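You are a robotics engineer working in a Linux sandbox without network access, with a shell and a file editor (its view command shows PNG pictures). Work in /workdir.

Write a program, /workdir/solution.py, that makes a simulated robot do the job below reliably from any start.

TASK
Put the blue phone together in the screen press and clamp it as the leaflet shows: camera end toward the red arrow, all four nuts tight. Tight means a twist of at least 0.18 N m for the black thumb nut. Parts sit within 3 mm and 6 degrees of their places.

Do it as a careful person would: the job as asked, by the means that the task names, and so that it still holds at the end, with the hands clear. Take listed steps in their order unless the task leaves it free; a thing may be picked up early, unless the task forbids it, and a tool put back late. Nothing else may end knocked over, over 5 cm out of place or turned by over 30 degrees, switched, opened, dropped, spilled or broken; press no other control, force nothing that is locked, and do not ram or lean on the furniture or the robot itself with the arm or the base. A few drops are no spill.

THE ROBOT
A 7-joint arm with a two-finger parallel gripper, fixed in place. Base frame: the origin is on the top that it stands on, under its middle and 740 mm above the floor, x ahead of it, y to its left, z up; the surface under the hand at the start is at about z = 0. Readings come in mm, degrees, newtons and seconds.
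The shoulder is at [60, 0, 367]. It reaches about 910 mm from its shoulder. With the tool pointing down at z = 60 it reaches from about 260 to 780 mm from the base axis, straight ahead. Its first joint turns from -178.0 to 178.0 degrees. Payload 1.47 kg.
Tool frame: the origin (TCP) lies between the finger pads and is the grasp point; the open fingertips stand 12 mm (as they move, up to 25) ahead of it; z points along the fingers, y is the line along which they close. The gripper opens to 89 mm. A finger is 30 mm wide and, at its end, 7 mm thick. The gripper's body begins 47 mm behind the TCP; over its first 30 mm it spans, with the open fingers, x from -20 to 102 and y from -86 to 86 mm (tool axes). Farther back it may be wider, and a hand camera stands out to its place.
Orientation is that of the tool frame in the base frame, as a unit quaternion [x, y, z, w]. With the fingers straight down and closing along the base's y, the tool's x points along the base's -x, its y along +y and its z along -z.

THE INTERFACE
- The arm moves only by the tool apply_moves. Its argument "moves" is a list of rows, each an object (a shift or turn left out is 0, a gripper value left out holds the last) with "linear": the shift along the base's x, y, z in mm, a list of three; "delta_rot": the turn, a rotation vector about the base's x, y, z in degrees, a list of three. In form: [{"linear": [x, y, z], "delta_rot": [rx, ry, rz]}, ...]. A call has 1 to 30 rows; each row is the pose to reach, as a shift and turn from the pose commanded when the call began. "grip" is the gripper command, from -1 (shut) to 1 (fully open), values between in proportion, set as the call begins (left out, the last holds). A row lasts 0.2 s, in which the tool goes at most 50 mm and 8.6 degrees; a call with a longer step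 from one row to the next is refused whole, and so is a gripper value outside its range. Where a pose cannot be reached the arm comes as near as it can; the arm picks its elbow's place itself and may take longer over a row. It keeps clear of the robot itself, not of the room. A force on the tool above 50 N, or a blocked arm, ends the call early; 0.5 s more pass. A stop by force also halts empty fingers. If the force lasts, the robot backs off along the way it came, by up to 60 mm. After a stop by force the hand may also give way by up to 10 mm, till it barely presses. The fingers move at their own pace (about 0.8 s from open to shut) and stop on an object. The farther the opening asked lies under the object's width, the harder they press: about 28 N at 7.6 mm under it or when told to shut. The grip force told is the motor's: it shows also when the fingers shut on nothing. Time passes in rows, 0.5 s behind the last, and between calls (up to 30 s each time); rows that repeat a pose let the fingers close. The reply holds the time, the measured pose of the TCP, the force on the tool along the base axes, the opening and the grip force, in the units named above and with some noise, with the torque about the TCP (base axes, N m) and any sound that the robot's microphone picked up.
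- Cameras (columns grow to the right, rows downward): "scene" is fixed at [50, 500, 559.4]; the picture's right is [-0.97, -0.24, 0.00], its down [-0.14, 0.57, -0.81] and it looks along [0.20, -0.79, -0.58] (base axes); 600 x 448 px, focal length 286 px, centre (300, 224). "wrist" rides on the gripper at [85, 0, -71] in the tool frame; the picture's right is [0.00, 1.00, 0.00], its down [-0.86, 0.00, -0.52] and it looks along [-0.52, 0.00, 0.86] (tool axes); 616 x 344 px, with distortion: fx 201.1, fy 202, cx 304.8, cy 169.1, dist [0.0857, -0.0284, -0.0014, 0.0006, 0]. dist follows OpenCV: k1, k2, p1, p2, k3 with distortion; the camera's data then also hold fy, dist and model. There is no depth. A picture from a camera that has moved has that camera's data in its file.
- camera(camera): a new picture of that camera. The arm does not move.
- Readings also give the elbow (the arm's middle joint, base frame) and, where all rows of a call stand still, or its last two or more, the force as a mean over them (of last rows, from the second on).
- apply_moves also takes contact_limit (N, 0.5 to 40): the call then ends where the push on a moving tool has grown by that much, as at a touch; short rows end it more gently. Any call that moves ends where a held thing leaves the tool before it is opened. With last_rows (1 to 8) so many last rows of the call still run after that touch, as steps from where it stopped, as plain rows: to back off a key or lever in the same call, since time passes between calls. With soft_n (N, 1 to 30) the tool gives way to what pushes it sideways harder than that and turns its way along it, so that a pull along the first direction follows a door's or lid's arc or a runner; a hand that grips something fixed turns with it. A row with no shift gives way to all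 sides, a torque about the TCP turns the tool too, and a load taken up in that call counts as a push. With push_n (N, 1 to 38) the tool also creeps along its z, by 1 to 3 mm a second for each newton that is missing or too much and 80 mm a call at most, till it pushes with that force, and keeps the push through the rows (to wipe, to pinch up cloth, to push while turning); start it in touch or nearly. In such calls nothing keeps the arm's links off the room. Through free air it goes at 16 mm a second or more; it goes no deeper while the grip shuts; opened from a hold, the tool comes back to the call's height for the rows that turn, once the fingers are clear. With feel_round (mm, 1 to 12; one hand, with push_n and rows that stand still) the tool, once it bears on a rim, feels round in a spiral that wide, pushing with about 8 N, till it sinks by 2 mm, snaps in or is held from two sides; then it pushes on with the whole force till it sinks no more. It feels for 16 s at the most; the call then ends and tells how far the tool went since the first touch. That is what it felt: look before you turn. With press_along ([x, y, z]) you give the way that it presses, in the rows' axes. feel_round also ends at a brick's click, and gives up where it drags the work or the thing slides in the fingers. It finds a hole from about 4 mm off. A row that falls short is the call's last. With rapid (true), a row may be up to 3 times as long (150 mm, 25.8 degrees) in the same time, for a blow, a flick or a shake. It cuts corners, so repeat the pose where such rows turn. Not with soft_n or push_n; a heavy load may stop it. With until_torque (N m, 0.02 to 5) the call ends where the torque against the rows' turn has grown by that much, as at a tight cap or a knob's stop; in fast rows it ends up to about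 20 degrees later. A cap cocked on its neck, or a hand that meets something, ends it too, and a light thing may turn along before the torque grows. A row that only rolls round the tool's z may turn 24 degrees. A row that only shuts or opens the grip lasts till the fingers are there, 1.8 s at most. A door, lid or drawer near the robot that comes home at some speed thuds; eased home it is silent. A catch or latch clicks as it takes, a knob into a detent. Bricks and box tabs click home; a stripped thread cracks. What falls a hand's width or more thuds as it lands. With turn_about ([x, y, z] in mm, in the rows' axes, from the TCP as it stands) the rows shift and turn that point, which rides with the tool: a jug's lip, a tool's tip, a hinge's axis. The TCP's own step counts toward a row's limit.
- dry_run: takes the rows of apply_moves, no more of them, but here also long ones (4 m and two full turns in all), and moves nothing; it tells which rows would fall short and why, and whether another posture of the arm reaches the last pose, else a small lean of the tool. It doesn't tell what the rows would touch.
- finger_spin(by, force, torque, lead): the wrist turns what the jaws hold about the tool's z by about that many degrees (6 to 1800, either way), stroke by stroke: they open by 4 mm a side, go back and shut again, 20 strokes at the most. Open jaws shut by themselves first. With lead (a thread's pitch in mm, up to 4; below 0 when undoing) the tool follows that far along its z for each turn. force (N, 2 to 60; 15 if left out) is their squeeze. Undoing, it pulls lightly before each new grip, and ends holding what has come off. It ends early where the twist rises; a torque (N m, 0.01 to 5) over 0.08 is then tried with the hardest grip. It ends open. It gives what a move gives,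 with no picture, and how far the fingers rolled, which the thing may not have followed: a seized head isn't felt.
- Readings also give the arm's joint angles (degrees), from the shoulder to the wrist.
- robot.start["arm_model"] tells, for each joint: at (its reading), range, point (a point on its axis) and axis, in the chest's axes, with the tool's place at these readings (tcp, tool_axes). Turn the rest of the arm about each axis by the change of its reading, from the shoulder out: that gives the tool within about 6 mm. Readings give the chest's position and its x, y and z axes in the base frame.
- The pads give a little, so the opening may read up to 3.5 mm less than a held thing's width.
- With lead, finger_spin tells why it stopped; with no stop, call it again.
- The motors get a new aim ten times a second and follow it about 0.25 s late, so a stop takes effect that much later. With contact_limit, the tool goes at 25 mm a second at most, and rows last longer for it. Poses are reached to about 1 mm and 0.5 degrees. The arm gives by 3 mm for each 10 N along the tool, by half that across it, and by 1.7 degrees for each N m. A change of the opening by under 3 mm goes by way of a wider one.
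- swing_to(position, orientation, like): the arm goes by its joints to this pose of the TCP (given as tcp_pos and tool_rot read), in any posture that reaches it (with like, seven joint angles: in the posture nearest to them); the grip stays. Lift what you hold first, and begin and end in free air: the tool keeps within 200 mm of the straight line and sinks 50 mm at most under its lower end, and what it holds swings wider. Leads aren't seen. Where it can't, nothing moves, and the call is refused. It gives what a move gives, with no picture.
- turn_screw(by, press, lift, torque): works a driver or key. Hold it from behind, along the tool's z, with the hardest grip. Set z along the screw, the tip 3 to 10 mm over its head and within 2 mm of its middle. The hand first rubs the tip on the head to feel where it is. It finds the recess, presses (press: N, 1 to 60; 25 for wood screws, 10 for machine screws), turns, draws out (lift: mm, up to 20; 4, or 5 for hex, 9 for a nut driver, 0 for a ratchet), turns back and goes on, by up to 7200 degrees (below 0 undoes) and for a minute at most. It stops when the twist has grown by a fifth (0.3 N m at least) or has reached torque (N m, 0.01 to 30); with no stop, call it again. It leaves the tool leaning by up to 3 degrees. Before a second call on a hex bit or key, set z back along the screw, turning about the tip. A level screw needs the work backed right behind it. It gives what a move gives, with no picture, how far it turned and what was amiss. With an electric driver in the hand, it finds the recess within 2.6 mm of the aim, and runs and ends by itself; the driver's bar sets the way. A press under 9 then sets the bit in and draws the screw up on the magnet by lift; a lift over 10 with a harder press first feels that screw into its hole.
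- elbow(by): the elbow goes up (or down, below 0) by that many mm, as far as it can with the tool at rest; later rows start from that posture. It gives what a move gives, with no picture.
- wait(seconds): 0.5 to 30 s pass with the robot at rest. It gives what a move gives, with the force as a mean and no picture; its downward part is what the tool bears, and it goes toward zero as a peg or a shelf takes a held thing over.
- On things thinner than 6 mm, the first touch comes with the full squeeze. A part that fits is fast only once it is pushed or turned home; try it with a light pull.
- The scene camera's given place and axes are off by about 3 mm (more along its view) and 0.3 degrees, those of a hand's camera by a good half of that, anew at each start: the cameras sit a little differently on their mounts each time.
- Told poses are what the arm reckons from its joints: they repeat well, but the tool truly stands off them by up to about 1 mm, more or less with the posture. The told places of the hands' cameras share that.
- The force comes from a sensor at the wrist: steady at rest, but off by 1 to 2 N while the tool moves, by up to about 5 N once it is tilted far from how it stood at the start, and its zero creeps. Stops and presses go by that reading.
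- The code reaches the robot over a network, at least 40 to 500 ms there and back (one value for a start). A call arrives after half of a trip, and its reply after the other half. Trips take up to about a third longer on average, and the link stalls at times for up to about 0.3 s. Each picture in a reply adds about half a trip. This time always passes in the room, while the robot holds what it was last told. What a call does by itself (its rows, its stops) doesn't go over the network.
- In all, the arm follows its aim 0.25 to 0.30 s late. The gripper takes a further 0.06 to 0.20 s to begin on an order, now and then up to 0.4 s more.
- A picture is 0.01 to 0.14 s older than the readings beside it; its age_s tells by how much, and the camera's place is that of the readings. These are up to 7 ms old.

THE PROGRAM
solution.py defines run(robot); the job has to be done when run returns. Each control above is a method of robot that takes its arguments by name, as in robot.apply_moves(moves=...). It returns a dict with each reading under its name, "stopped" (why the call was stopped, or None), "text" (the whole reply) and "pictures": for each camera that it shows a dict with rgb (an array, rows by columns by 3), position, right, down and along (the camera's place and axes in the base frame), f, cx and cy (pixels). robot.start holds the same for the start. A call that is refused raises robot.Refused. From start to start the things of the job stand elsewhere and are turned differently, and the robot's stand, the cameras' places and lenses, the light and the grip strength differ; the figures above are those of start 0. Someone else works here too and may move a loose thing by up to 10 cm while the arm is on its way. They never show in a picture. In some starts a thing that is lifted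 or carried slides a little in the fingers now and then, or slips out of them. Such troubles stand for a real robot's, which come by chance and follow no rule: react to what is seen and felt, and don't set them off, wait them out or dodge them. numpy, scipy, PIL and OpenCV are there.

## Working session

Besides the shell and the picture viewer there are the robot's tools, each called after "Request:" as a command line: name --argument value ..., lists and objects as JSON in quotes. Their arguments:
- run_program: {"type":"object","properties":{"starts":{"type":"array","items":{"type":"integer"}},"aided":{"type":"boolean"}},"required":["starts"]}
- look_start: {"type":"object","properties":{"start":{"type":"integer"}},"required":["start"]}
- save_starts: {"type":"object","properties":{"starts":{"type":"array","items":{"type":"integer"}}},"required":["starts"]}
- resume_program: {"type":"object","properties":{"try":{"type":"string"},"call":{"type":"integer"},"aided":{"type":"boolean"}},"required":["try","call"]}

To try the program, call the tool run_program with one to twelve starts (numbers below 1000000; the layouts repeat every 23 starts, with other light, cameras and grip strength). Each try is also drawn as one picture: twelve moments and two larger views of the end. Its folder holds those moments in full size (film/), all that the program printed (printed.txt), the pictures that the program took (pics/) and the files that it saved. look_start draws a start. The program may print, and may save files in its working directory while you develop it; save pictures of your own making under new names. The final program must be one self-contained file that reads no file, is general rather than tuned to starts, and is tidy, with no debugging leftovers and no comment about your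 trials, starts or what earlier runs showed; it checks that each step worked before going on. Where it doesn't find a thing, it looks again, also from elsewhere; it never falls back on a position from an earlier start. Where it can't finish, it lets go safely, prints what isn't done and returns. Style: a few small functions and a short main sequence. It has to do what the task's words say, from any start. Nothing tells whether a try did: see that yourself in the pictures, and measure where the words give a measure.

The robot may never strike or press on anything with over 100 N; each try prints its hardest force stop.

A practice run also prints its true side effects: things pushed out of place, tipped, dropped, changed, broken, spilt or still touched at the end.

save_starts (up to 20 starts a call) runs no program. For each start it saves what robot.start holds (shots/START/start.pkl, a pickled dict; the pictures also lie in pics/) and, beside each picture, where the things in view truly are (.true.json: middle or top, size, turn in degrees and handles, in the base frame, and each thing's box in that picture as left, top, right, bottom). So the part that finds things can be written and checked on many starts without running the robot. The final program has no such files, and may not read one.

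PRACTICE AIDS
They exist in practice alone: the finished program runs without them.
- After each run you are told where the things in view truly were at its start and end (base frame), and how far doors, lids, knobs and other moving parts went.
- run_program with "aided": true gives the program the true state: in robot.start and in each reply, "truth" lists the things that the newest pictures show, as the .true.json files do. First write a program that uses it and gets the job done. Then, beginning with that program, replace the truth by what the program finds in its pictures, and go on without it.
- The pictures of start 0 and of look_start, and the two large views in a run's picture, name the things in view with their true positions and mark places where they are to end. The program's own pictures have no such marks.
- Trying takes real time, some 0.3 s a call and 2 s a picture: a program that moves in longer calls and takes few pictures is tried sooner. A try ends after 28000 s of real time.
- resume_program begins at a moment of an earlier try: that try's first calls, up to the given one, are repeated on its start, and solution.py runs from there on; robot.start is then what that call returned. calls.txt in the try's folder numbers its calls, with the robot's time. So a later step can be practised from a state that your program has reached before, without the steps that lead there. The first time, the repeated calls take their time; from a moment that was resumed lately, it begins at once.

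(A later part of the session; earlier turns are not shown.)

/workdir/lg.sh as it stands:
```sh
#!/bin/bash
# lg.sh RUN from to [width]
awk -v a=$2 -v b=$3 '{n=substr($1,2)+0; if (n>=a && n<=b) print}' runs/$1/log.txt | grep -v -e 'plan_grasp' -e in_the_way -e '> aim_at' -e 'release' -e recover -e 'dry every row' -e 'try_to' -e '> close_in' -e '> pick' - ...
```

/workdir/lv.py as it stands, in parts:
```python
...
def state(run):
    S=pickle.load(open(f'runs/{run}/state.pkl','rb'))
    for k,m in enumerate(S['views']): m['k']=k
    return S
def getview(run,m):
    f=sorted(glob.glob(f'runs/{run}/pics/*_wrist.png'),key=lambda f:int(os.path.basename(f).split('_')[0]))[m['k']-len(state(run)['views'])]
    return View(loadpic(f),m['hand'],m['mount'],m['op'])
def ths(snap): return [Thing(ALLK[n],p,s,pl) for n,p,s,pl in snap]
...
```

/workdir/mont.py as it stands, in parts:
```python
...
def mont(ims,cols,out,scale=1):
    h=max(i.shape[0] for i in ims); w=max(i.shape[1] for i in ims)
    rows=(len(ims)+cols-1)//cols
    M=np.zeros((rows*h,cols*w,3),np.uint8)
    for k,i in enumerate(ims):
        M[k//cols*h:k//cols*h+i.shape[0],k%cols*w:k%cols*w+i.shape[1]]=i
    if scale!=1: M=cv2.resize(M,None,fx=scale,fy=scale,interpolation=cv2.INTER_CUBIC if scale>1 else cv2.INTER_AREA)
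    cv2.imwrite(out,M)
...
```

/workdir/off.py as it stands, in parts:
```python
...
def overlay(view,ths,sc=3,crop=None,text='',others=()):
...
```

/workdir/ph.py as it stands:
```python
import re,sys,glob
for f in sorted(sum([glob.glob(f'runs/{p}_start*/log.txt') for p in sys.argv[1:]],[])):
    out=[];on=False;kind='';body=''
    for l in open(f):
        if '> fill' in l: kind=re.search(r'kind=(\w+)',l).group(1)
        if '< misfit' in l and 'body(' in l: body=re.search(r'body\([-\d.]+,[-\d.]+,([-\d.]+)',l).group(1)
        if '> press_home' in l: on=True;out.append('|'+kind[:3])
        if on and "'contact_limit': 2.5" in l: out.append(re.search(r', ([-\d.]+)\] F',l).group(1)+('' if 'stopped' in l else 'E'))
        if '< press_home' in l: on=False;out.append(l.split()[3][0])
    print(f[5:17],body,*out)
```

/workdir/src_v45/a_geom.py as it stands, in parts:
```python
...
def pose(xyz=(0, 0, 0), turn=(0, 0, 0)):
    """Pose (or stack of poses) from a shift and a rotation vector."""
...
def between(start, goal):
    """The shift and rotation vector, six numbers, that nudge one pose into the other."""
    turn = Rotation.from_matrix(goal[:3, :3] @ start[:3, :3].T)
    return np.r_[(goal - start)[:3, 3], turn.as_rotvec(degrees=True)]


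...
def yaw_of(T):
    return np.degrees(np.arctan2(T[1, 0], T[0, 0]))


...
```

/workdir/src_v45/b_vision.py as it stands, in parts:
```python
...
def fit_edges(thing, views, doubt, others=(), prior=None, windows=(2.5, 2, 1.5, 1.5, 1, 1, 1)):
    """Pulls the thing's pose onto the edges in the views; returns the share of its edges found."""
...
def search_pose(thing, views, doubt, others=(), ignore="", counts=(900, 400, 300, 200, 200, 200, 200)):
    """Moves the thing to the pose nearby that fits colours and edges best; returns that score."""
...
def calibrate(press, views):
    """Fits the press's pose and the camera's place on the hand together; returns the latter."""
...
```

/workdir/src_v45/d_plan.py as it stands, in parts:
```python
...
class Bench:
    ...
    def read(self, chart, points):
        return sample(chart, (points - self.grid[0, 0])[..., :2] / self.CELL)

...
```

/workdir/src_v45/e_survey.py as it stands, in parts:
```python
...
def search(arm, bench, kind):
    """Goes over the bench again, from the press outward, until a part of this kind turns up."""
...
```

Request:
run_program --starts '[312,313,314,315,316,317,318,319,320,321,322,325]'

```text
start 312: the program ran to its end; ended at 2534 s after 1363 calls; force stops 0; side effects: none; picture: runs/045_start312/film.png
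truly, at the start (base frame, mm): cream corner block middle [345.0, 7.0, 11.0], turned 35.0 degrees; cream corner block middle [308.0, 63.0, 11.0], turned 88.0 degrees; cream corner block middle [428.0, 126.0, 11.0], turned 127.0 degrees; cream corner block middle [428.0, 47.0, 11.0], turned -165.0 degrees; red press pad middle [295.0, -232.0, 4.0], turned 111.0 degrees; red press pad middle [207.0, -2.0, 4.0], turned -140.0 degrees; blue phone body middle [461.0, -315.0, 4.0], turned -143.0 degrees; small main board middle [721.0, -243.0, 7.0], turned -55.0 degrees; slim black battery middle [628.0, -163.0, 11.0], turned -38.0 degrees; white touch screen middle [574.0, -384.0, 9.0], turned 44.0 degrees; clear press plate middle [527.0, -53.0, 16.0], turned -45.0 degrees; yellow buffer middle [428.0, 188.0, 5.0], turned 111.0 degrees; yellow buffer middle [429.0, -256.0, 5.0], turned 3.0 degrees; yellow buffer middle [326.0, -72.0, 5.0], turned -79.0 degrees; yellow buffer middle [294.0, 137.0, 5.0], turned -175.0 degrees; black thumb nut middle [661.0, -103.0, 7.0], turned -45.0 degrees
truly, at the end (base frame, mm): cream corner block middle [482.0, -174.0, 23.0], turned -45.0 degrees; cream corner block middle [360.0, -129.0, 23.0], turned 135.0 degrees; cream corner block middle [398.0, -91.0, 23.0], turned 45.0 degrees; cream corner block middle [443.0, -213.0, 23.0], turned -135.0 degrees; red press pad middle [421.0, -153.0, 16.0], turned 135.0 degrees; red press pad middle [421.0, -152.0, 34.0], turned 135.0 degrees; blue phone body middle [421.0, -152.0, 24.0], turned -45.0 degrees; clear press plate middle [421.0, -151.0, 54.0], turned -45.0 degrees; black thumb nut middle [510.0, -185.0, 62.0], turned 22.0 degrees; black thumb nut middle [332.0, -120.0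, 62.0], turned 20.0 degrees; black thumb nut middle [453.0, -241.0, 62.0], turned -167.0 degrees; black thumb nut middle [388.0, -63.0, 62.0], turned -175.0 degrees; black dust cap middle [197.0, 128.0, 14.0], turned -45.0 degrees; press leaflet middle [664.0, 80.0, 133.0], turned -44.0 degrees; black dust cap middle [166.0, 159.0, 14.0], turned -45.0 degrees; white cell spacer middle [95.0, 117.0, 6.0], turned -43.0 degrees
[599] the buffer has moved
A nut is tight at 0.28 N m.
A nut is tight at 0.27 N m.
A nut is tight at 0.28 N m.
A nut is tight at 0.26 N m.
The phone is assembled and clamped.
calls 1363 pics 149 cpu 270 wall 3031

start 313: the program ran to its end; ended at 3002 s after 1355 calls; force stops 0; side effects: none; picture: runs/045_start313/film.png
truly, at the start (base frame, mm): cream corner block middle [371.0, 209.0, 11.0], turned -29.0 degrees; cream corner block middle [256.0, -121.0, 11.0], turned -69.0 degrees; cream corner block middle [419.0, 146.0, 11.0], turned 162.0 degrees; cream corner block middle [417.0, 282.0, 11.0], turned -165.0 degrees; red press pad middle [323.0, 42.0, 4.0], turned 49.0 degrees; red press pad middle [219.0, 104.0, 4.0], turned -134.0 degrees; blue phone body middle [488.0, -233.0, 4.0], turned -153.0 degrees; small main board middle [684.0, -161.0, 12.0], turned -45.0 degrees; slim black battery middle [620.0, -103.0, 11.0], turned -38.0 degrees; white touch screen middle [617.0, -242.0, 10.0], turned 41.0 degrees; clear press plate middle [509.0, 19.0, 16.0], turned -42.0 degrees; yellow buffer middle [300.0, 214.0, 5.0], turned -54.0 degrees; yellow buffer middle [301.0, 151.0, 5.0], turned -91.0 degrees; yellow buffer middle [391.0, 101.0, 5.0], turned 158.0 degrees; yellow buffer middle [450.0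, 359.0, 5.0], turned 91.0 degrees; black thumb nut middle [555.0, -125.0, 7.0], turned -144.0 degrees
truly, at the end (base frame, mm): cream corner block middle [482.0, -104.0, 23.0], turned -45.0 degrees; cream corner block middle [359.0, -59.0, 23.0], turned 135.0 degrees; cream corner block middle [443.0, -143.0, 23.0], turned -135.0 degrees; cream corner block middle [398.0, -20.0, 23.0], turned 45.0 degrees; red press pad middle [421.0, -82.0, 16.0], turned -45.0 degrees; red press pad middle [421.0, -82.0, 34.0], turned 135.0 degrees; blue phone body middle [419.0, -82.0, 24.0], turned -45.0 degrees; white touch screen middle [421.0, -81.0, 29.0], turned -45.0 degrees; clear press plate middle [421.0, -81.0, 54.0], turned -45.0 degrees; black thumb nut middle [510.0, -114.0, 62.0], turned 172.0 degrees; black thumb nut middle [332.0, -49.0, 62.0], turned 14.0 degrees; black thumb nut middle [453.0, -170.0, 62.0], turned -143.0 degrees; black thumb nut middle [388.0, 8.0, 62.0], turned -37.0 degrees; black dust cap middle [197.0, 199.0, 14.0], turned -45.0 degrees; press leaflet middle [664.0, 162.0, 133.0], turned -45.0 degrees; black dust cap middle [166.0, 230.0, 14.0], turned -45.0 degrees
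[215] the corner block has moved
[219] the corner block is not where it seemed to be
[399] the touch screen slipped out of the fingers
A nut is tight at 0.29 N m.
A nut is tight at 0.28 N m.
A nut is tight at 0.27 N m.
A nut is tight at 0.29 N m.
The phone is assembled and clamped.
calls 1355 pics 154 cpu 253 wall 3168

start 314: the program ran to its end; ended at 821 s after 411 calls; force stops 0; side effects: none; picture: runs/045_start314/film.png
truly, at the start (base frame, mm): cream corner block middle [218.0, 344.0, 11.0], turned 150.0 degrees; cream corner block middle [242.0, 410.0, 11.0], turned 147.0 degrees; cream corner block middle [272.0, 349.0, 11.0], turned 97.0 degrees; cream corner block middle [175.0, 399.0, 11.0], turned 99.0 degrees; red press pad middle [387.0, 99.0, 4.0], turned 145.0 degrees; red press pad middle [221.0, 219.0, 4.0], turned 110.0 degrees; blue phone body middle [539.0, 132.0, 4.0], turned -159.0 degrees; small main board middle [693.0, 392.0, 10.0], turned -10.0 degrees; slim black battery middle [615.0, 370.0, 11.0], turned -11.0 degrees; white touch screen middle [704.0, 214.0, 10.0], turned 93.0 degrees; clear press plate middle [448.0, 350.0, 16.0], turned -1.0 degrees; yellow buffer middle [315.0, 393.0, 5.0], turned -4.0 degrees; yellow buffer middle [338.0, 435.0, 5.0], turned 34.0 degrees; black thumb nut middle [682.0, 309.0, 7.0], turned -8.0 degrees; black thumb nut middle [639.0, 206.0, 7.0], turned -88.0 degrees; black thumb nut middle [626.0, 433.0, 7.0], turned 24.0 degrees
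truly, at the end (base frame, mm): cream corner block middle [514.0, 267.0, 23.0], turned 0.0 degrees; cream corner block middle [396.0, 212.0, 23.0], turned 180.0 degrees; cream corner block middle [514.0, 213.0, 23.0], turned -90.0 degrees; cream corner block middle [396.0, 268.0, 23.0], turned 90.0 degrees; red press pad middle [455.0, 241.0, 16.0], turned 0.0 degrees; red press pad middle [221.0, 219.0, 4.0], turned 110.0 degrees; blue phone body middle [455.0, 240.0, 24.0], turned 0.0 degrees; small main board middle [748.0, 470.0, 3.0], turned -13.0 degrees; slim black battery middle [441.0, 240.0, 24.0], turned 0.0 degrees; white touch screen middle [704.0, 214.0, 10.0], turned 93.0 degrees; clear press plate middle [448.0, 350.0, 16.0], turned -1.0 degrees; yellow buffer middle [315.0, 393.0, 5.0], turned -4.0 degrees; yellow buffer middle [338.0, 435.0, 5.0], turned 34.0 degrees; yellow buffer middle [121.0, 431.0, 5.0], turned 91.0 degrees; black thumb nut middle [639.0, 206.0, 7.0], turned -88.0 degrees; press leaflet middle [455.0, 584.0, 133.0], turned 0.0 degrees
[331] the main board has moved
[335] the main board is gone
[357] no way to take the main board
[360] no way to take the main board
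[363] no way to take the main board
[366] no way to take the main board
[369] no way to take the main board
[372] no way to take the main board
[375] no way to take the main board
[378] no way to take the main board
[381] no way to take the main board
[384] no way to take the main board
[387] no way to take the main board
[390] no way to take the main board
[393] no way to take the main board
[396] no way to take the main board
[399] no way to take the main board
[402] no way to take the main board
[405] no way to take the main board
[408] no way to take the main board
Stopped: no way to take the main board. Not done: fit a main board, fit a touch screen, fit a press pad, fit a press plate, fit a buffer, fit a buffer, fit a buffer, fit a buffer, fit a thumb nut, fit a thumb nut, fit a thumb nut, fit a thumb nut, try a nut for tightness, try a nut for tightness, try a nut for tightness, try a nut for tightness.
calls 411 pics 106 cpu 229 wall 1290

start 315: the program ran to its end; ended at 1948 s after 1187 calls; force stops 0; side effects: none; picture: runs/045_start315/film.png
truly, at the start (base frame, mm): cream corner block middle [371.0, -187.0, 11.0], turned 47.0 degrees; cream corner block middle [382.0, 99.0, 11.0], turned -117.0 degrees; cream corner block middle [303.0, 99.0, 11.0], turned -56.0 degrees; cream corner block middle [456.0, 232.0, 11.0], turned 85.0 degrees; red press pad middle [370.0, -18.0, 4.0], turned 45.0 degrees; red press pad middle [248.0, 6.0, 4.0], turned 67.0 degrees; blue phone body middle [637.0, -264.0, 4.0], turned 41.0 degrees; small main board middle [749.0, -216.0, 11.0], turned -41.0 degrees; slim black battery middle [698.0, -151.0, 11.0], turned -11.0 degrees; white touch screen middle [670.0, -330.0, 10.0],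 turned 45.0 degrees; clear press plate middle [537.0, 0.0, 16.0], turned -46.0 degrees; yellow buffer middle [441.0, 86.0, 5.0], turned 60.0 degrees; yellow buffer middle [568.0, -237.0, 5.0], turned -175.0 degrees; yellow buffer middle [352.0, 136.0, 5.0], turned -40.0 degrees; yellow buffer middle [493.0, 145.0, 5.0], turned -29.0 degrees; black thumb nut middle [478.0, -262.0, 7.0], turned -167.0 degrees
truly, at the end (base frame, mm): cream corner block middle [514.0, -214.0, 23.0], turned -135.0 degrees; cream corner block middle [430.0, -130.0, 23.0], turned 135.0 degrees; cream corner block middle [470.0, -91.0, 23.0], turned 45.0 degrees; cream corner block middle [553.0, -174.0, 23.0], turned -45.0 degrees; red press pad middle [248.0, 6.0, 4.0], turned 67.0 degrees; blue phone body middle [491.0, -152.0, 24.0], turned -45.0 degrees; small main board middle [508.0, -167.0, 28.0], turned -45.0 degrees; slim black battery middle [480.0, -142.0, 24.0], turned -45.0 degrees; white touch screen middle [700.0, -357.0, 6.0], turned 45.0 degrees; clear press plate middle [537.0, 0.0, 16.0], turned -46.0 degrees; yellow buffer middle [441.0, 86.0, 5.0], turned 60.0 degrees; yellow buffer middle [568.0, -237.0, 5.0], turned -175.0 degrees; yellow buffer middle [352.0, 136.0, 5.0], turned -40.0 degrees; yellow buffer middle [493.0, 145.0, 5.0], turned -29.0 degrees; black thumb nut middle [478.0, -262.0, 7.0], turned -167.0 degrees; black thumb nut middle [874.0, -135.0, 7.0], turned -13.0 degrees
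[193] the corner block has moved
[203] the corner block has moved
[213] the corner block has moved
[217] the corner block is not where it seemed to be
[341] the fingers missed the corner block
[378] the corner block has slid in the fingers
[403] something is in the way of the arm
[410] the corner block has slid in the fingers
[426] the corner block has moved
[436] the corner block has moved
[544] the fingers missed the battery
[562] the fingers missed the battery
[581] the fingers missed the battery
[596] the fingers missed the battery
[613] the battery slipped out of the fingers
[665] the fingers missed the main board
[706] the fingers missed the main board
[724] the main board has slid in the fingers
[796] the fingers missed the main board
[823] the fingers missed the touch screen
[835] the fingers missed the touch screen
[848] the fingers missed the touch screen
[870] the fingers missed the touch screen
[931] the fingers missed the touch screen
[953] the touch screen slipped out of the fingers
[994] the fingers missed the touch screen
[1015] no way to take the touch screen
[1057] the fingers missed the touch screen
[1079] the fingers missed the touch screen
[1095] no way to take the touch screen
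[1106] no way to take the touch screen
[1117] no way to take the touch screen
[1128] no way to take the touch screen
[1139] no way to take the touch screen
[1150] no way to take the touch screen
[1161] no way to take the touch screen
[1172] no way to take the touch screen
[1183] no way to take the touch screen
Stopped: no way to take the touch screen. Not done: fit a touch screen, fit a press pad, fit a press plate, fit a buffer, fit a buffer, fit a buffer, fit a buffer, fit a thumb nut, fit a thumb nut, fit a thumb nut, fit a thumb nut, try a nut for tightness, try a nut for tightness, try a nut for tightness, try a nut for tightness.
calls 1187 pics 199 cpu 353 wall 2431

start 316: the program ran to its end; ended at 2792 s after 1510 calls; force stops 0; side effects: none; picture: runs/045_start316/film.png
truly, at the start (base frame, mm): cream corner block middle [78.0, -392.0, 11.0], turned -48.0 degrees; cream corner block middle [420.0, -145.0, 11.0], turned 116.0 degrees; cream corner block middle [168.0, -99.0, 11.0], turned -107.0 degrees; cream corner block middle [359.0, -256.0, 11.0], turned -138.0 degrees; red press pad middle [172.0, -247.0, 4.0], turned -5.0 degrees; red press pad middle [164.0, -162.0, 4.0], turned -2.0 degrees; blue phone body middle [35.0, -554.0, 4.0], turned 177.0 degrees; small main board middle [321.0, -638.0, 12.0], turned -95.0 degrees; slim black battery middle [271.0, -566.0, 2.0], turned -93.0 degrees; white touch screen middle [122.0, -645.0, 8.0], turned -8.0 degrees; clear press plate middle [322.0, -416.0, 16.0], turned -91.0 degrees; yellow buffer middle [292.0, -281.0, 5.0], turned 154.0 degrees; yellow buffer middle [298.0, -209.0, 5.0], turned -62.0 degrees; yellow buffer middle [303.0, -84.0, 5.0], turned -91.0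 degrees; yellow buffer middle [403.0, -502.0, 5.0], turned -103.0 degrees; black thumb nut middle [381.0, -692.0, 7.0], turned -154.0 degrees
truly, at the end (base frame, mm): cream corner block middle [163.0, -464.0, 23.0], turned -180.0 degrees; cream corner block middle [162.0, -346.0, 23.0], turned 90.0 degrees; cream corner block middle [217.0, -346.0, 23.0], turned 0.0 degrees; cream corner block middle [218.0, -464.0, 23.0], turned -90.0 degrees; red press pad middle [190.0, -405.0, 34.0], turned -90.0 degrees; clear press plate middle [189.0, -405.0, 54.0], turned -90.0 degrees; black thumb nut middle [150.0, -319.0, 62.0], turned 175.0 degrees; black thumb nut middle [230.0, -319.0, 62.0], turned 84.0 degrees; black thumb nut middle [150.0, -491.0, 62.0], turned -17.0 degrees; black thumb nut middle [230.0, -491.0, 62.0], turned 169.0 degrees; black dust cap middle [230.0, -49.0, 14.0], turned -90.0 degrees; press leaflet middle [538.0, -404.0, 133.0], turned -90.0 degrees; black dust cap middle [230.0, -5.0, 14.0], turned -90.0 degrees; white cell spacer middle [150.0, 15.0, 6.0], turned -88.0 degrees; blue button cap middle [230.0, 37.0, 14.0], turned -90.0 degrees
[187] the corner block has moved
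[191] the corner block is not where it seemed to be
A nut is tight at 0.29 N m.
A nut is tight at 0.28 N m.
A nut is tight at 0.31 N m.
A nut is tight at 0.31 N m.
The phone is assembled and clamped.
calls 1510 pics 176 cpu 290 wall 3054

start 317: the program ran to its end; ended at 3379 s after 1517 calls; force stops 0; side effects: none; picture: runs/045_start317/film.png
truly, at the start (base frame, mm): cream corner block middle [305.0, 65.0, 11.0], turned -78.0 degrees; cream corner block middle [340.0, 274.0, 11.0], turned 165.0 degrees; cream corner block middle [470.0, 166.0, 11.0], turned 60.0 degrees; cream corner block middle [429.0, 49.0, 11.0], turned 100.0 degrees; red press pad middle [346.0, -8.0, 4.0], turned 39.0 degrees; red press pad middle [183.0, 36.0, 4.0], turned 44.0 degrees; blue phone body middle [470.0, -305.0, 4.0], turned 52.0 degrees; small main board middle [732.0, -206.0, 11.0], turned -30.0 degrees; slim black battery middle [646.0, -156.0, 9.0], turned -42.0 degrees; white touch screen middle [650.0, -288.0, 10.0], turned 35.0 degrees; clear press plate middle [564.0, -15.0, 16.0], turned 143.0 degrees; yellow buffer middle [252.0, -215.0, 5.0], turned 130.0 degrees; yellow buffer middle [408.0, -206.0, 5.0], turned 167.0 degrees; yellow buffer middle [439.0, 248.0, 5.0], turned -89.0 degrees; yellow buffer middle [389.0, 130.0, 5.0], turned 96.0 degrees; black thumb nut middle [780.0, -162.0, 7.0], turned -140.0 degrees
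truly, at the end (base frame, mm): cream corner block middle [478.0, -178.0, 23.0], turned -136.0 degrees; cream corner block middle [518.0, -139.0, 23.0], turned -45.0 degrees; cream corner block middle [395.0, -94.0, 23.0], turned 135.0 degrees; cream corner block middle [434.0, -55.0, 23.0], turned 45.0 degrees; red press pad middle [456.0, -117.0, 16.0], turned -45.0 degrees; red press pad middle [456.0, -117.0, 34.0], turned -45.0 degrees; blue phone body middle [456.0, -116.0, 24.0], turned -45.0 degrees; clear press plate middle [456.0, -117.0, 54.0], turned 135.0 degrees; black thumb nut middle [545.0, -149.0, 62.0], turned 147.0 degrees; black thumb nut middle [424.0, -28.0, 62.0], turned 63.0 degrees; black thumb nut middle [367.0, -84.0, 62.0], turned 66.0 degrees; black thumb nut middle [489.0, -206.0, 62.0], turned -23.0 degrees; press leaflet middle [703.0, 130.0, 133.0], turned -44.0 degrees; white cell spacer middle [131.0, 152.0, 6.0], turned -43.0 degrees
[152] the corner block has slid in the fingers
[171] the corner block slipped out of the fingers
[242] the corner block has slid in the fingers
[473] the fingers missed the main board
[545] the press pad slipped out of the fingers
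A nut is tight at 0.29 N m.
A nut is tight at 0.27 N m.
A nut is tight at 0.31 N m.
A nut is tight at 0.29 N m.
The phone is assembled and clamped.
calls 1517 pics 183 cpu 285 wall 3380

start 318: the program ran to its end; ended at 2620 s after 1392 calls; force stops 0; side effects: none; picture: runs/045_start318/film.png
truly, at the start (base frame, mm): cream corner block middle [402.0, 293.0, 11.0], turned 14.0 degrees; cream corner block middle [296.0, 210.0, 11.0], turned -175.0 degrees; cream corner block middle [319.0, 155.0, 11.0], turned -125.0 degrees; cream corner block middle [153.0, -87.0, 11.0], turned -75.0 degrees; red press pad middle [284.0, 24.0, 4.0], turned 51.0 degrees; red press pad middle [209.0, 62.0, 4.0], turned 47.0 degrees; blue phone body middle [364.0, -270.0, 4.0], turned -36.0 degrees; small main board middle [645.0, -179.0, 11.0], turned -55.0 degrees; slim black battery middle [577.0, -145.0, 11.0], turned -46.0 degrees; white touch screen middle [561.0, -307.0, 10.0], turned 45.0 degrees; clear press plate middle [465.0, -12.0, 16.0], turned -49.0 degrees; yellow buffer middle [513.0, 67.0, 5.0], turned 69.0 degrees; yellow buffer middle [263.0, 289.0, 5.0], turned 133.0 degrees; black thumb nut middle [630.0, -66.0, 7.0], turned -31.0 degrees; black thumb nut middle [672.0, -113.0, 7.0], turned -170.0 degrees; black thumb nut middle [501.0, -219.0, 7.0], turned 169.0 degrees
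truly, at the end (base frame, mm): cream corner block middle [408.0, -178.0, 23.0], turned -135.0 degrees; cream corner block middle [447.0, -139.0, 23.0], turned -45.0 degrees; cream corner block middle [324.0, -94.0, 23.0], turned 135.0 degrees; cream corner block middle [363.0, -55.0, 23.0], turned 45.0 degrees; red press pad middle [385.0, -117.0, 34.0], turned -45.0 degrees; clear press plate middle [385.0, -116.0, 54.0], turned 135.0 degrees; black thumb nut middle [296.0, -84.0, 62.0], turned -73.0 degrees; black thumb nut middle [353.0, -28.0, 62.0], turned 51.0 degrees; black thumb nut middle [474.0, -149.0, 62.0], turned 127.0 degrees; black thumb nut middle [418.0, -206.0, 62.0], turned 163.0 degrees; black dust cap middle [162.0, 163.0, 14.0], turned -45.0 degrees; press leaflet middle [628.0, 126.0, 133.0], turned -45.0 degrees; black dust cap middle [131.0, 194.0, 14.0], turned -45.0 degrees
[430] the press pad has slid in the fingers
[607] the thumb nut has moved
[985] the thumb nut is gone
A nut is tight at 0.28 N m.
A nut is tight at 0.27 N m.
A nut is tight at 0.26 N m.
A nut is tight at 0.27 N m.
The phone is assembled and clamped.
calls 1392 pics 154 cpu 242 wall 2964

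start 319: the program ran to its end; ended at 2894 s after 1508 calls; force stops 0; side effects: none; picture: runs/045_start319/film.png
truly, at the start (base frame, mm): cream corner block middle [87.0, -329.0, 11.0], turned 156.0 degrees; cream corner block middle [362.0, -62.0, 11.0], turned 26.0 degrees; cream corner block middle [289.0, -230.0, 11.0], turned -97.0 degrees; cream corner block middle [359.0, -214.0, 11.0], turned 173.0 degrees; red press pad middle [192.0, -155.0, 4.0], turned 1.0 degrees; red press pad middle [202.0, -75.0, 4.0], turned 174.0 degrees; blue phone body middle [103.0, -519.0, 4.0], turned 11.0 degrees; small main board middle [238.0, -525.0, 3.0], turned -80.0 degrees; slim black battery middle [336.0, -514.0, 11.0], turned -92.0 degrees; white touch screen middle [200.0, -603.0, 10.0], turned -1.0 degrees; clear press plate middle [330.0, -363.0, 16.0], turned -89.0 degrees; yellow buffer middle [416.0, -7.0, 5.0], turned 125.0 degrees; yellow buffer middle [425.0, -93.0, 5.0], turned -94.0 degrees; black thumb nut middle [315.0, -161.0, 7.0], turned 94.0 degrees; black thumb nut middle [473.0, -593.0, 7.0], turned -148.0 degrees; black thumb nut middle [412.0, -619.0, 7.0], turned 11.0 degrees
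truly, at the end (base frame, mm): cream corner block middle [218.0, -296.0, 23.0], turned 0.0 degrees; cream corner block middle [217.0, -414.0, 23.0], turned -90.0 degrees; cream corner block middle [162.0, -296.0, 23.0], turned 90.0 degrees; cream corner block middle [162.0, -414.0, 23.0], turned 180.0 degrees; red press pad middle [191.0, -356.0, 34.0], turned -90.0 degrees; clear press plate middle [190.0, -355.0, 54.0], turned -90.0 degrees; black thumb nut middle [230.0, -441.0, 62.0], turned 114.0 degrees; black thumb nut middle [230.0, -269.0, 62.0], turned -19.0 degrees; black thumb nut middle [150.0, -441.0, 62.0], turned -91.0 degrees; black thumb nut middle [150.0, -269.0, 62.0], turned 91.0 degrees; press leaflet middle [514.0, -339.0, 133.0], turned -93.0 degrees; black dust cap middle [230.0, 1.0, 14.0], turned -90.0 degrees; black dust cap middle [230.0, 45.0, 14.0], turned -90.0 degrees; white cell spacer middle [150.0, 65.0, 6.0], turned -88.0 degrees; blue button cap middle [230.0, 87.0, 14.0], turned -90.0 degrees
[169] the corner block has slid in the fingers
[407] the press pad has slid in the fingers
[589] the thumb nut has slid in the fingers
A nut is tight at 0.24 N m.
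A nut is tight at 0.22 N m.
A nut is tight at 0.27 N m.
A nut is tight at 0.24 N m.
The phone is assembled and clamped.
calls 1508 pics 149 cpu 253 wall 3277

start 320: the program ran to its end; ended at 2637 s after 1319 calls; force stops 0; side effects: none; picture: runs/045_start320/film.png
truly, at the start (base frame, mm): cream corner block middle [321.0, -129.0, 11.0], turned -156.0 degrees; cream corner block middle [345.0, 156.0, 11.0], turned 32.0 degrees; cream corner block middle [277.0, -189.0, 11.0], turned 136.0 degrees; cream corner block middle [423.0, 264.0, 11.0], turned 131.0 degrees; red press pad middle [359.0, 19.0, 4.0], turned 51.0 degrees; red press pad middle [224.0, 3.0, 4.0], turned 42.0 degrees; blue phone body middle [576.0, -195.0, 4.0], turned 43.0 degrees; small main board middle [716.0, -178.0, 11.0], turned -47.0 degrees; slim black battery middle [676.0, -118.0, 9.0], turned -30.0 degrees; white touch screen middle [580.0, -349.0, 7.0], turned 40.0 degrees; clear press plate middle [561.0, -3.0, 16.0], turned -44.0 degrees; yellow buffer middle [307.0, 69.0, 5.0], turned 134.0 degrees; yellow buffer middle [490.0, -54.0, 5.0], turned 42.0 degrees; yellow buffer middle [375.0, 229.0, 5.0], turned -118.0 degrees; yellow buffer middle [484.0, 98.0, 5.0], turned -159.0 degrees; black thumb nut middle [385.0, -180.0, 7.0], turned 126.0 degrees
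truly, at the end (base frame, mm): cream corner block middle [395.0, -94.0, 23.0], turned 135.0 degrees; cream corner block middle [434.0, -55.0, 24.0], turned 45.0 degrees; cream corner block middle [478.0, -178.0, 24.0], turned -135.0 degrees; cream corner block middle [518.0, -139.0, 23.0], turned -45.0 degrees; red press pad middle [456.0, -117.0, 16.0], turned -45.0 degrees; red press pad middle [456.0, -116.0, 34.0], turned -47.0 degrees; blue phone body middle [456.0, -116.0, 24.0], turned -45.0 degrees; white touch screen middle [455.0, -116.0, 29.0], turned -45.0 degrees; clear press plate middle [457.0, -117.0, 54.0], turned -45.0 degrees; black thumb nut middle [545.0, -149.0, 62.0], turned 84.0 degrees; black thumb nut middle [489.0, -206.0, 62.0], turned -73.0 degrees; black thumb nut middle [367.0, -84.0, 62.0], turned -141.0 degrees; black thumb nut middle [424.0, -28.0, 62.0], turned 109.0 degrees; black dust cap middle [233.0, 163.0, 14.0], turned -45.0 degrees; press leaflet middle [678.0, 129.0, 133.0], turned -46.0 degrees; black dust cap middle [202.0, 194.0, 14.0], turned -45.0 degrees
[226] the corner block has moved
[230] the corner block is not where it seemed to be
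A nut is tight at 0.34 N m.
A nut is tight at 0.27 N m.
A nut is tight at 0.30 N m.
A nut is tight at 0.30 N m.
The phone is assembled and clamped.
calls 1319 pics 155 cpu 267 wall 3068

start 321: the program ran to its end; ended at 3269 s after 2056 calls; force stops 0; side effects: none; picture: runs/045_start321/film.png
truly, at the start (base frame, mm): cream corner block middle [412.0, 170.0, 11.0], turned 143.0 degrees; cream corner block middle [424.0, -271.0, 11.0], turned 176.0 degrees; cream corner block middle [503.0, 247.0, 11.0], turned 148.0 degrees; cream corner block middle [322.0, 40.0, 11.0], turned -144.0 degrees; red press pad middle [413.0, -18.0, 4.0], turned -138.0 degrees; red press pad middle [249.0, -38.0, 4.0], turned 42.0 degrees; blue phone body middle [519.0, -352.0, 4.0], turned -22.0 degrees; small main board middle [742.0, -230.0, 12.0], turned -45.0 degrees; slim black battery middle [715.0, -154.0, 9.0], turned -41.0 degrees; white touch screen middle [683.0, -321.0, 10.0], turned 51.0 degrees; clear press plate middle [594.0, -54.0, 16.0], turned -47.0 degrees; yellow buffer middle [380.0, 215.0, 5.0], turned 51.0 degrees; yellow buffer middle [385.0, 91.0, 5.0], turned -133.0 degrees; yellow buffer middle [515.0, 78.0, 5.0], turned -132.0 degrees; yellow buffer middle [246.0, 59.0, 5.0], turned 66.0 degrees; black thumb nut middle [588.0, -283.0, 7.0], turned 133.0 degrees
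truly, at the end (base frame, mm): cream corner block middle [553.0, -175.0, 23.0], turned -45.0 degrees; cream corner block middle [430.0, -129.0, 23.0], turned 135.0 degrees; cream corner block middle [514.0, -214.0, 23.0], turned -135.0 degrees; cream corner block middle [469.0, -91.0, 23.0], turned 45.0 degrees; red press pad middle [492.0, -152.0, 34.0], turned -45.0 degrees; clear press plate middle [493.0, -152.0, 54.0], turned -45.0 degrees; black thumb nut middle [524.0, -241.0, 62.0], turned 127.0 degrees; black thumb nut middle [581.0, -185.0, 62.0], turned 87.0 degrees; black thumb nut middle [459.0, -63.0, 62.0], turned -24.0 degrees; black thumb nut middle [402.0, -120.0, 62.0], turned -55.0 degrees; black dust cap middle [268.0, 128.0, 14.0], turned -45.0 degrees; press leaflet middle [734.0, 91.0, 133.0], turned -45.0 degrees; black dust cap middle [237.0, 159.0, 14.0], turned -45.0 degrees; white cell spacer middle [166.0, 117.0, 6.0], turned -43.0 degrees; blue button cap middle [207.0, 189.0, 14.0], turned -45.0 degrees
[308] the press pad is gone
[385] the battery does not get to its place as it is held
[521] the press pad has slid in the fingers
A nut is tight at 0.22 N m.
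A nut is tight at 0.23 N m.
A nut is tight at 0.22 N m.
A nut is tight at 0.24 N m.
The phone is assembled and clamped.
calls 2056 pics 166 cpu 267 wall 3916

start 322: the program ran to its end; ended at 2426 s after 1400 calls; force stops 0; side effects: none; picture: runs/045_start322/film.png
truly, at the start (base frame, mm): cream corner block middle [431.0, 74.0, 11.0], turned 61.0 degrees; cream corner block middle [474.0, 261.0, 11.0], turned -175.0 degrees; cream corner block middle [461.0, 120.0, 11.0], turned -156.0 degrees; cream corner block middle [539.0, 235.0, 11.0], turned -149.0 degrees; red press pad middle [323.0, -252.0, 4.0], turned 44.0 degrees; red press pad middle [369.0, -16.0, 4.0], turned -145.0 degrees; blue phone body middle [574.0, -293.0, 4.0], turned 50.0 degrees; small main board middle [769.0, -262.0, 7.0], turned -54.0 degrees; slim black battery middle [668.0, -218.0, 2.0], turned -36.0 degrees; white touch screen middle [670.0, -330.0, 10.0], turned 45.0 degrees; clear press plate middle [592.0, -35.0, 16.0], turned -58.0 degrees; yellow buffer middle [483.0, 50.0, 5.0], turned -89.0 degrees; yellow buffer middle [519.0, 125.0, 5.0], turned -112.0 degrees; yellow buffer middle [435.0, 173.0, 5.0], turned -120.0 degrees; yellow buffer middle [382.0, 113.0, 5.0], turned -13.0 degrees; black thumb nut middle [717.0, -116.0, 7.0], turned -140.0 degrees
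truly, at the end (base frame, mm): cream corner block middle [553.0, -174.0, 23.0], turned -45.0 degrees; cream corner block middle [514.0, -214.0, 23.0], turned -135.0 degrees; cream corner block middle [430.0, -130.0, 23.0], turned 135.0 degrees; cream corner block middle [469.0, -90.0, 23.0], turned 45.0 degrees; red press pad middle [491.0, -152.0, 16.0], turned -45.0 degrees; red press pad middle [492.0, -152.0, 34.0], turned 135.0 degrees; blue phone body middle [491.0, -152.0, 24.0], turned -46.0 degrees; clear press plate middle [492.0, -153.0, 54.0], turned 135.0 degrees; black thumb nut middle [581.0, -185.0, 62.0], turned 175.0 degrees; black thumb nut middle [524.0, -241.0, 62.0], turned 147.0 degrees; black thumb nut middle [402.0, -120.0, 62.0], turned 84.0 degrees; black thumb nut middle [459.0, -63.0, 62.0], turned -40.0 degrees; press leaflet middle [734.0, 91.0, 133.0], turned -45.0 degrees; white cell spacer middle [166.0, 117.0, 6.0], turned -43.0 degrees
[259] the press pad is not where it seemed to be
[438] the press pad has slid in the fingers
[1140] no way to take the thumb nut
A nut is tight at 0.27 N m.
A nut is tight at 0.27 N m.
A nut is tight at 0.28 N m.
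A nut is tight at 0.25 N m.
The phone is assembled and clamped.
calls 1400 pics 150 cpu 243 wall 2999

start 325: the program ran to its end; ended at 2724 s after 1455 calls; force stops 0; side effects: none; picture: runs/045_start325/film.png
truly, at the start (base frame, mm): cream corner block middle [160.0, 465.0, 11.0], turned -14.0 degrees; cream corner block middle [379.0, 465.0, 11.0], turned 105.0 degrees; cream corner block middle [524.0, 401.0, 11.0], turned -3.0 degrees; cream corner block middle [375.0, 392.0, 11.0], turned 73.0 degrees; red press pad middle [242.0, 308.0, 4.0], turned -14.0 degrees; red press pad middle [263.0, 399.0, 4.0], turned 2.0 degrees; blue phone body middle [285.0, -185.0, 4.0], turned 178.0 degrees; small main board middle [372.0, -97.0, 12.0], turned -85.0 degrees; slim black battery middle [392.0, 6.0, 10.0], turned -97.0 degrees; white touch screen middle [231.0, -102.0, 10.0], turned 3.0 degrees; clear press plate middle [389.0, 178.0, 16.0], turned -98.0 degrees; yellow buffer middle [74.0, 448.0, 5.0], turned 87.0 degrees; yellow buffer middle [353.0, 324.0, 5.0], turned -3.0 degrees; yellow buffer middle [439.0, 405.0, 5.0], turned -12.0 degrees; yellow buffer middle [120.0, 252.0, 5.0], turned -170.0 degrees; black thumb nut middle [434.0, -66.0, 7.0], turned 144.0 degrees
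truly, at the end (base frame, mm): cream corner block middle [268.0, 204.0, 23.0], turned 0.0 degrees; cream corner block middle [212.0, 204.0, 23.0], turned 90.0 degrees; cream corner block middle [212.0, 86.0, 23.0], turned 180.0 degrees; cream corner block middle [267.0, 86.0, 23.0], turned -90.0 degrees; red press pad middle [241.0, 144.0, 34.0], turned 89.0 degrees; clear press plate middle [240.0, 145.0, 54.0], turned -90.0 degrees; black thumb nut middle [280.0, 231.0, 62.0], turned -155.0 degrees; black thumb nut middle [280.0, 59.0, 62.0], turned 99.0 degrees; black thumb nut middle [200.0, 59.0, 62.0], turned 159.0 degrees; black thumb nut middle [200.0, 231.0, 62.0], turned -9.0 degrees; press leaflet middle [577.0, 132.0, 133.0], turned -89.0 degrees; small white plug middle [307.0, -275.0, 4.0], turned -90.0 degrees
[135] the corner block has moved
[190] the corner block is not where it seemed to be
[355] the battery slipped out of the fingers
[405] the fingers missed the battery
[440] the fingers missed the battery
[507] something is in the way of the arm
[537] something is in the way of the arm
[620] the buffer slipped out of the fingers
A nut is tight at 0.27 N m.
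A nut is tight at 0.26 N m.
A nut is tight at 0.27 N m.
A nut is tight at 0.28 N m.
The phone is assembled and clamped.
calls 1455 pics 168 cpu 275 wall 3058
```

```bash
cd /workdir && cat > mt.py <<'E'
from lv import *
for d in sorted(sum((glob.glob(f'runs/{a}_*') for a in sys.argv[1:]),[])):
    run=os.path.basename(d);V=state(run)['views']
    print(run,between(V[0]['mount'],V[-1]['mount']).round(2),ths(V[-1]['after'])[0].pose[:3,3].round(1),yaw_of(ths(V[-1]['after'])[0].pose).round(1))
E
python3 mt.py 045; python3 ph.py 045 | cut -c1-150; grep -n -e '> gauge' -e '< gauge' -e bench runs/045_start315/log.txt | cut -c1-200;  ./lg.sh 045_start315 185 218 170 | grep -e inspect -e ' ! ' -e close_in
```

```text
045_start312 [-1.41 -0.21  1.21  0.13 -0.12 -0.22] [ 421.  -151.4    0. ] -45.0
045_start313 [ 0.13  0.82  2.    0.07  0.35 -0.01] [420.6 -81.4   0. ] -45.0
045_start314 [-0.44 -0.17 -0.75 -0.14  0.06  0.15] [455.7 240.1  -0. ] -0.2
045_start315 [-1.35  0.66 -4.49  0.14  0.59 -0.12] [ 490.9 -149.3    0. ] -44.6
045_start316 [-0.73 -0.82  2.69 -0.09  0.05 -0.1 ] [ 189.9 -405.8    0. ] -90.1
045_start317 [-2.18  0.33  2.39 -0.18 -0.19  0.02] [ 456.3 -116.6    0. ] -45.1
045_start318 [ 2.61 -0.26 -2.02 -0.01 -0.15  0.03] [ 385.1 -116.2   -0. ] -45.0
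045_start319 [ 4.6  -1.55 -1.62  0.13 -0.15  0.13] [ 189.9 -355.2   -0. ] -90.1
045_start320 [ 0.26  1.37  1.74  0.13  0.28 -0.09] [ 456.5 -116.8    0. ] -45.0
045_start321 [-0.08 -0.1  -0.44  0.08  0.12 -0.06] [ 490.5 -152.3    0. ] -45.0
045_start322 [-1.8  -1.47  1.18  0.17  0.19  0.  ] [ 491.8 -151.8   -0. ] -44.9
045_start325 [ 1.66 -0.48  0.28  0.02  0.08  0.33] [239.6 144.7   0. ] -90.1
045_start312 20.0 |bat 50.7 T |mai 51.3 T
045_start313 19.8 |bat 50.1 T |mai 50.9 T
045_start314 19.7 |bat 50.9 T
045_start315 20.1 |bat 51.3 T |mai 54.8 48.9 T
045_start316 19.8 |bat 51.0 T |mai 51.4 T
045_start317 19.8 |bat 50.5 T |mai 50.9 T
045_start318 20.0 |bat 50.6 T |mai 51.2 T
045_start319 20.2 |bat 50.3 T |mai 50.9 T
045_start320 19.9 |bat 50.3 T |mai 50.9 T
045_start321 20.0 |bat 50.2 T |mai 50.7 T
045_start322 19.8 |bat 50.7 T |mai 51.4 T
045_start325 19.5 |bat 53.1 50.0 T |mai 50.8 T
23:[22] bench press(491.6,-152.2,0.0 y-44.9 t0.0)s0.00 ['(-609.4,236.3,2.3 y0.1 t59.4)', '(-0.7,246.8,2.5 y-0.0 t59.5)']
24:[22] > gauge_press   
50:[55] < gauge_press None cpu 2.7
[188] < inspect [ block(304.5,100.2,0.0 y-55.9 t0.0)s0.84] block(304.5,100.2,0.0 y-55.9 t0.0)s0.84
[193] ! close_in Setback('the corner block has moved')
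[198] < inspect [ block(370.4,-187.7,0.1 y48.0 t0.0)s0.90] block(370.4,-187.7,0.1 y48.0 t0.0)s0.90
[203] ! close_in Setback('the corner block has moved')
[208] < inspect [ block(302.9,97.1,0.0 y-55.8 t0.0)s0.88] block(302.9,97.1,0.0 y-55.8 t0.0)s0.88
[213] ! close_in Setback('the corner block has moved')
[217] ! inspect Setback('the corner block is not where it seemed to be')
```

```bash
cd /workdir && cat > cal.py <<'E'
from lv import *
import re
def gauge_views(run):
    s=open(f'runs/{run}/log.txt').read();a=int(re.search(r'\[(\d+)\] > gauge',s)[1]);b=int(re.search(r'\[(\d+)\] < gauge',s)[1])
    ms=[m for m in state(run)['views'] if a<m['n']<=b]
    return [getview(run,m) for m in ms],ths(ms[0]['before'])[0],ms
if __name__=='__main__':
    run=sys.argv[1]
    for k in range(4):
        views,press,ms=gauge_views(run);m0=views[0].mount
        search_pose(press, views, np.array([5, 5, 0.01, 0.01, 0.01, 4]));p1=press.pose[:2,3].round(1)
        m=calibrate(press,views)
        print(len(views),p1,between(m0,m).round(2),press.pose[:2,3].round(1),yaw_of(press.pose).round(1),fit_edges(copy(press),views,[.01]*6,windows=(1,)))
    for v in views: v.mount=state(run)['views'][-1]['mount']
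    P=ths(state(run)['views'][-1]['after'])[0]
    mont([overlay(v,[P],sc=2)[:440,300:900] for v in views],3,'tmp/a.png')
E
python3 cal.py 045_start315
```

```text
9 [ 491.1 -149.2] [-1.35  0.66 -4.5   0.14  0.59 -0.12] [ 490.9 -149.3] -44.6 0.729210810413162
9 [ 491.1 -149.2] [-1.35  0.66 -4.5   0.14  0.59 -0.12] [ 490.9 -149.3] -44.6 0.7291351734816159
9 [ 491.1 -149.3] [-1.35  0.66 -4.5   0.14  0.59 -0.12] [ 490.9 -149.3] -44.6 0.7292536888040466
9 [ 491.1 -149.3] [-1.35  0.66 -4.49  0.14  0.59 -0.12] [ 490.9 -149.3] -44.6 0.7291294947882627
```

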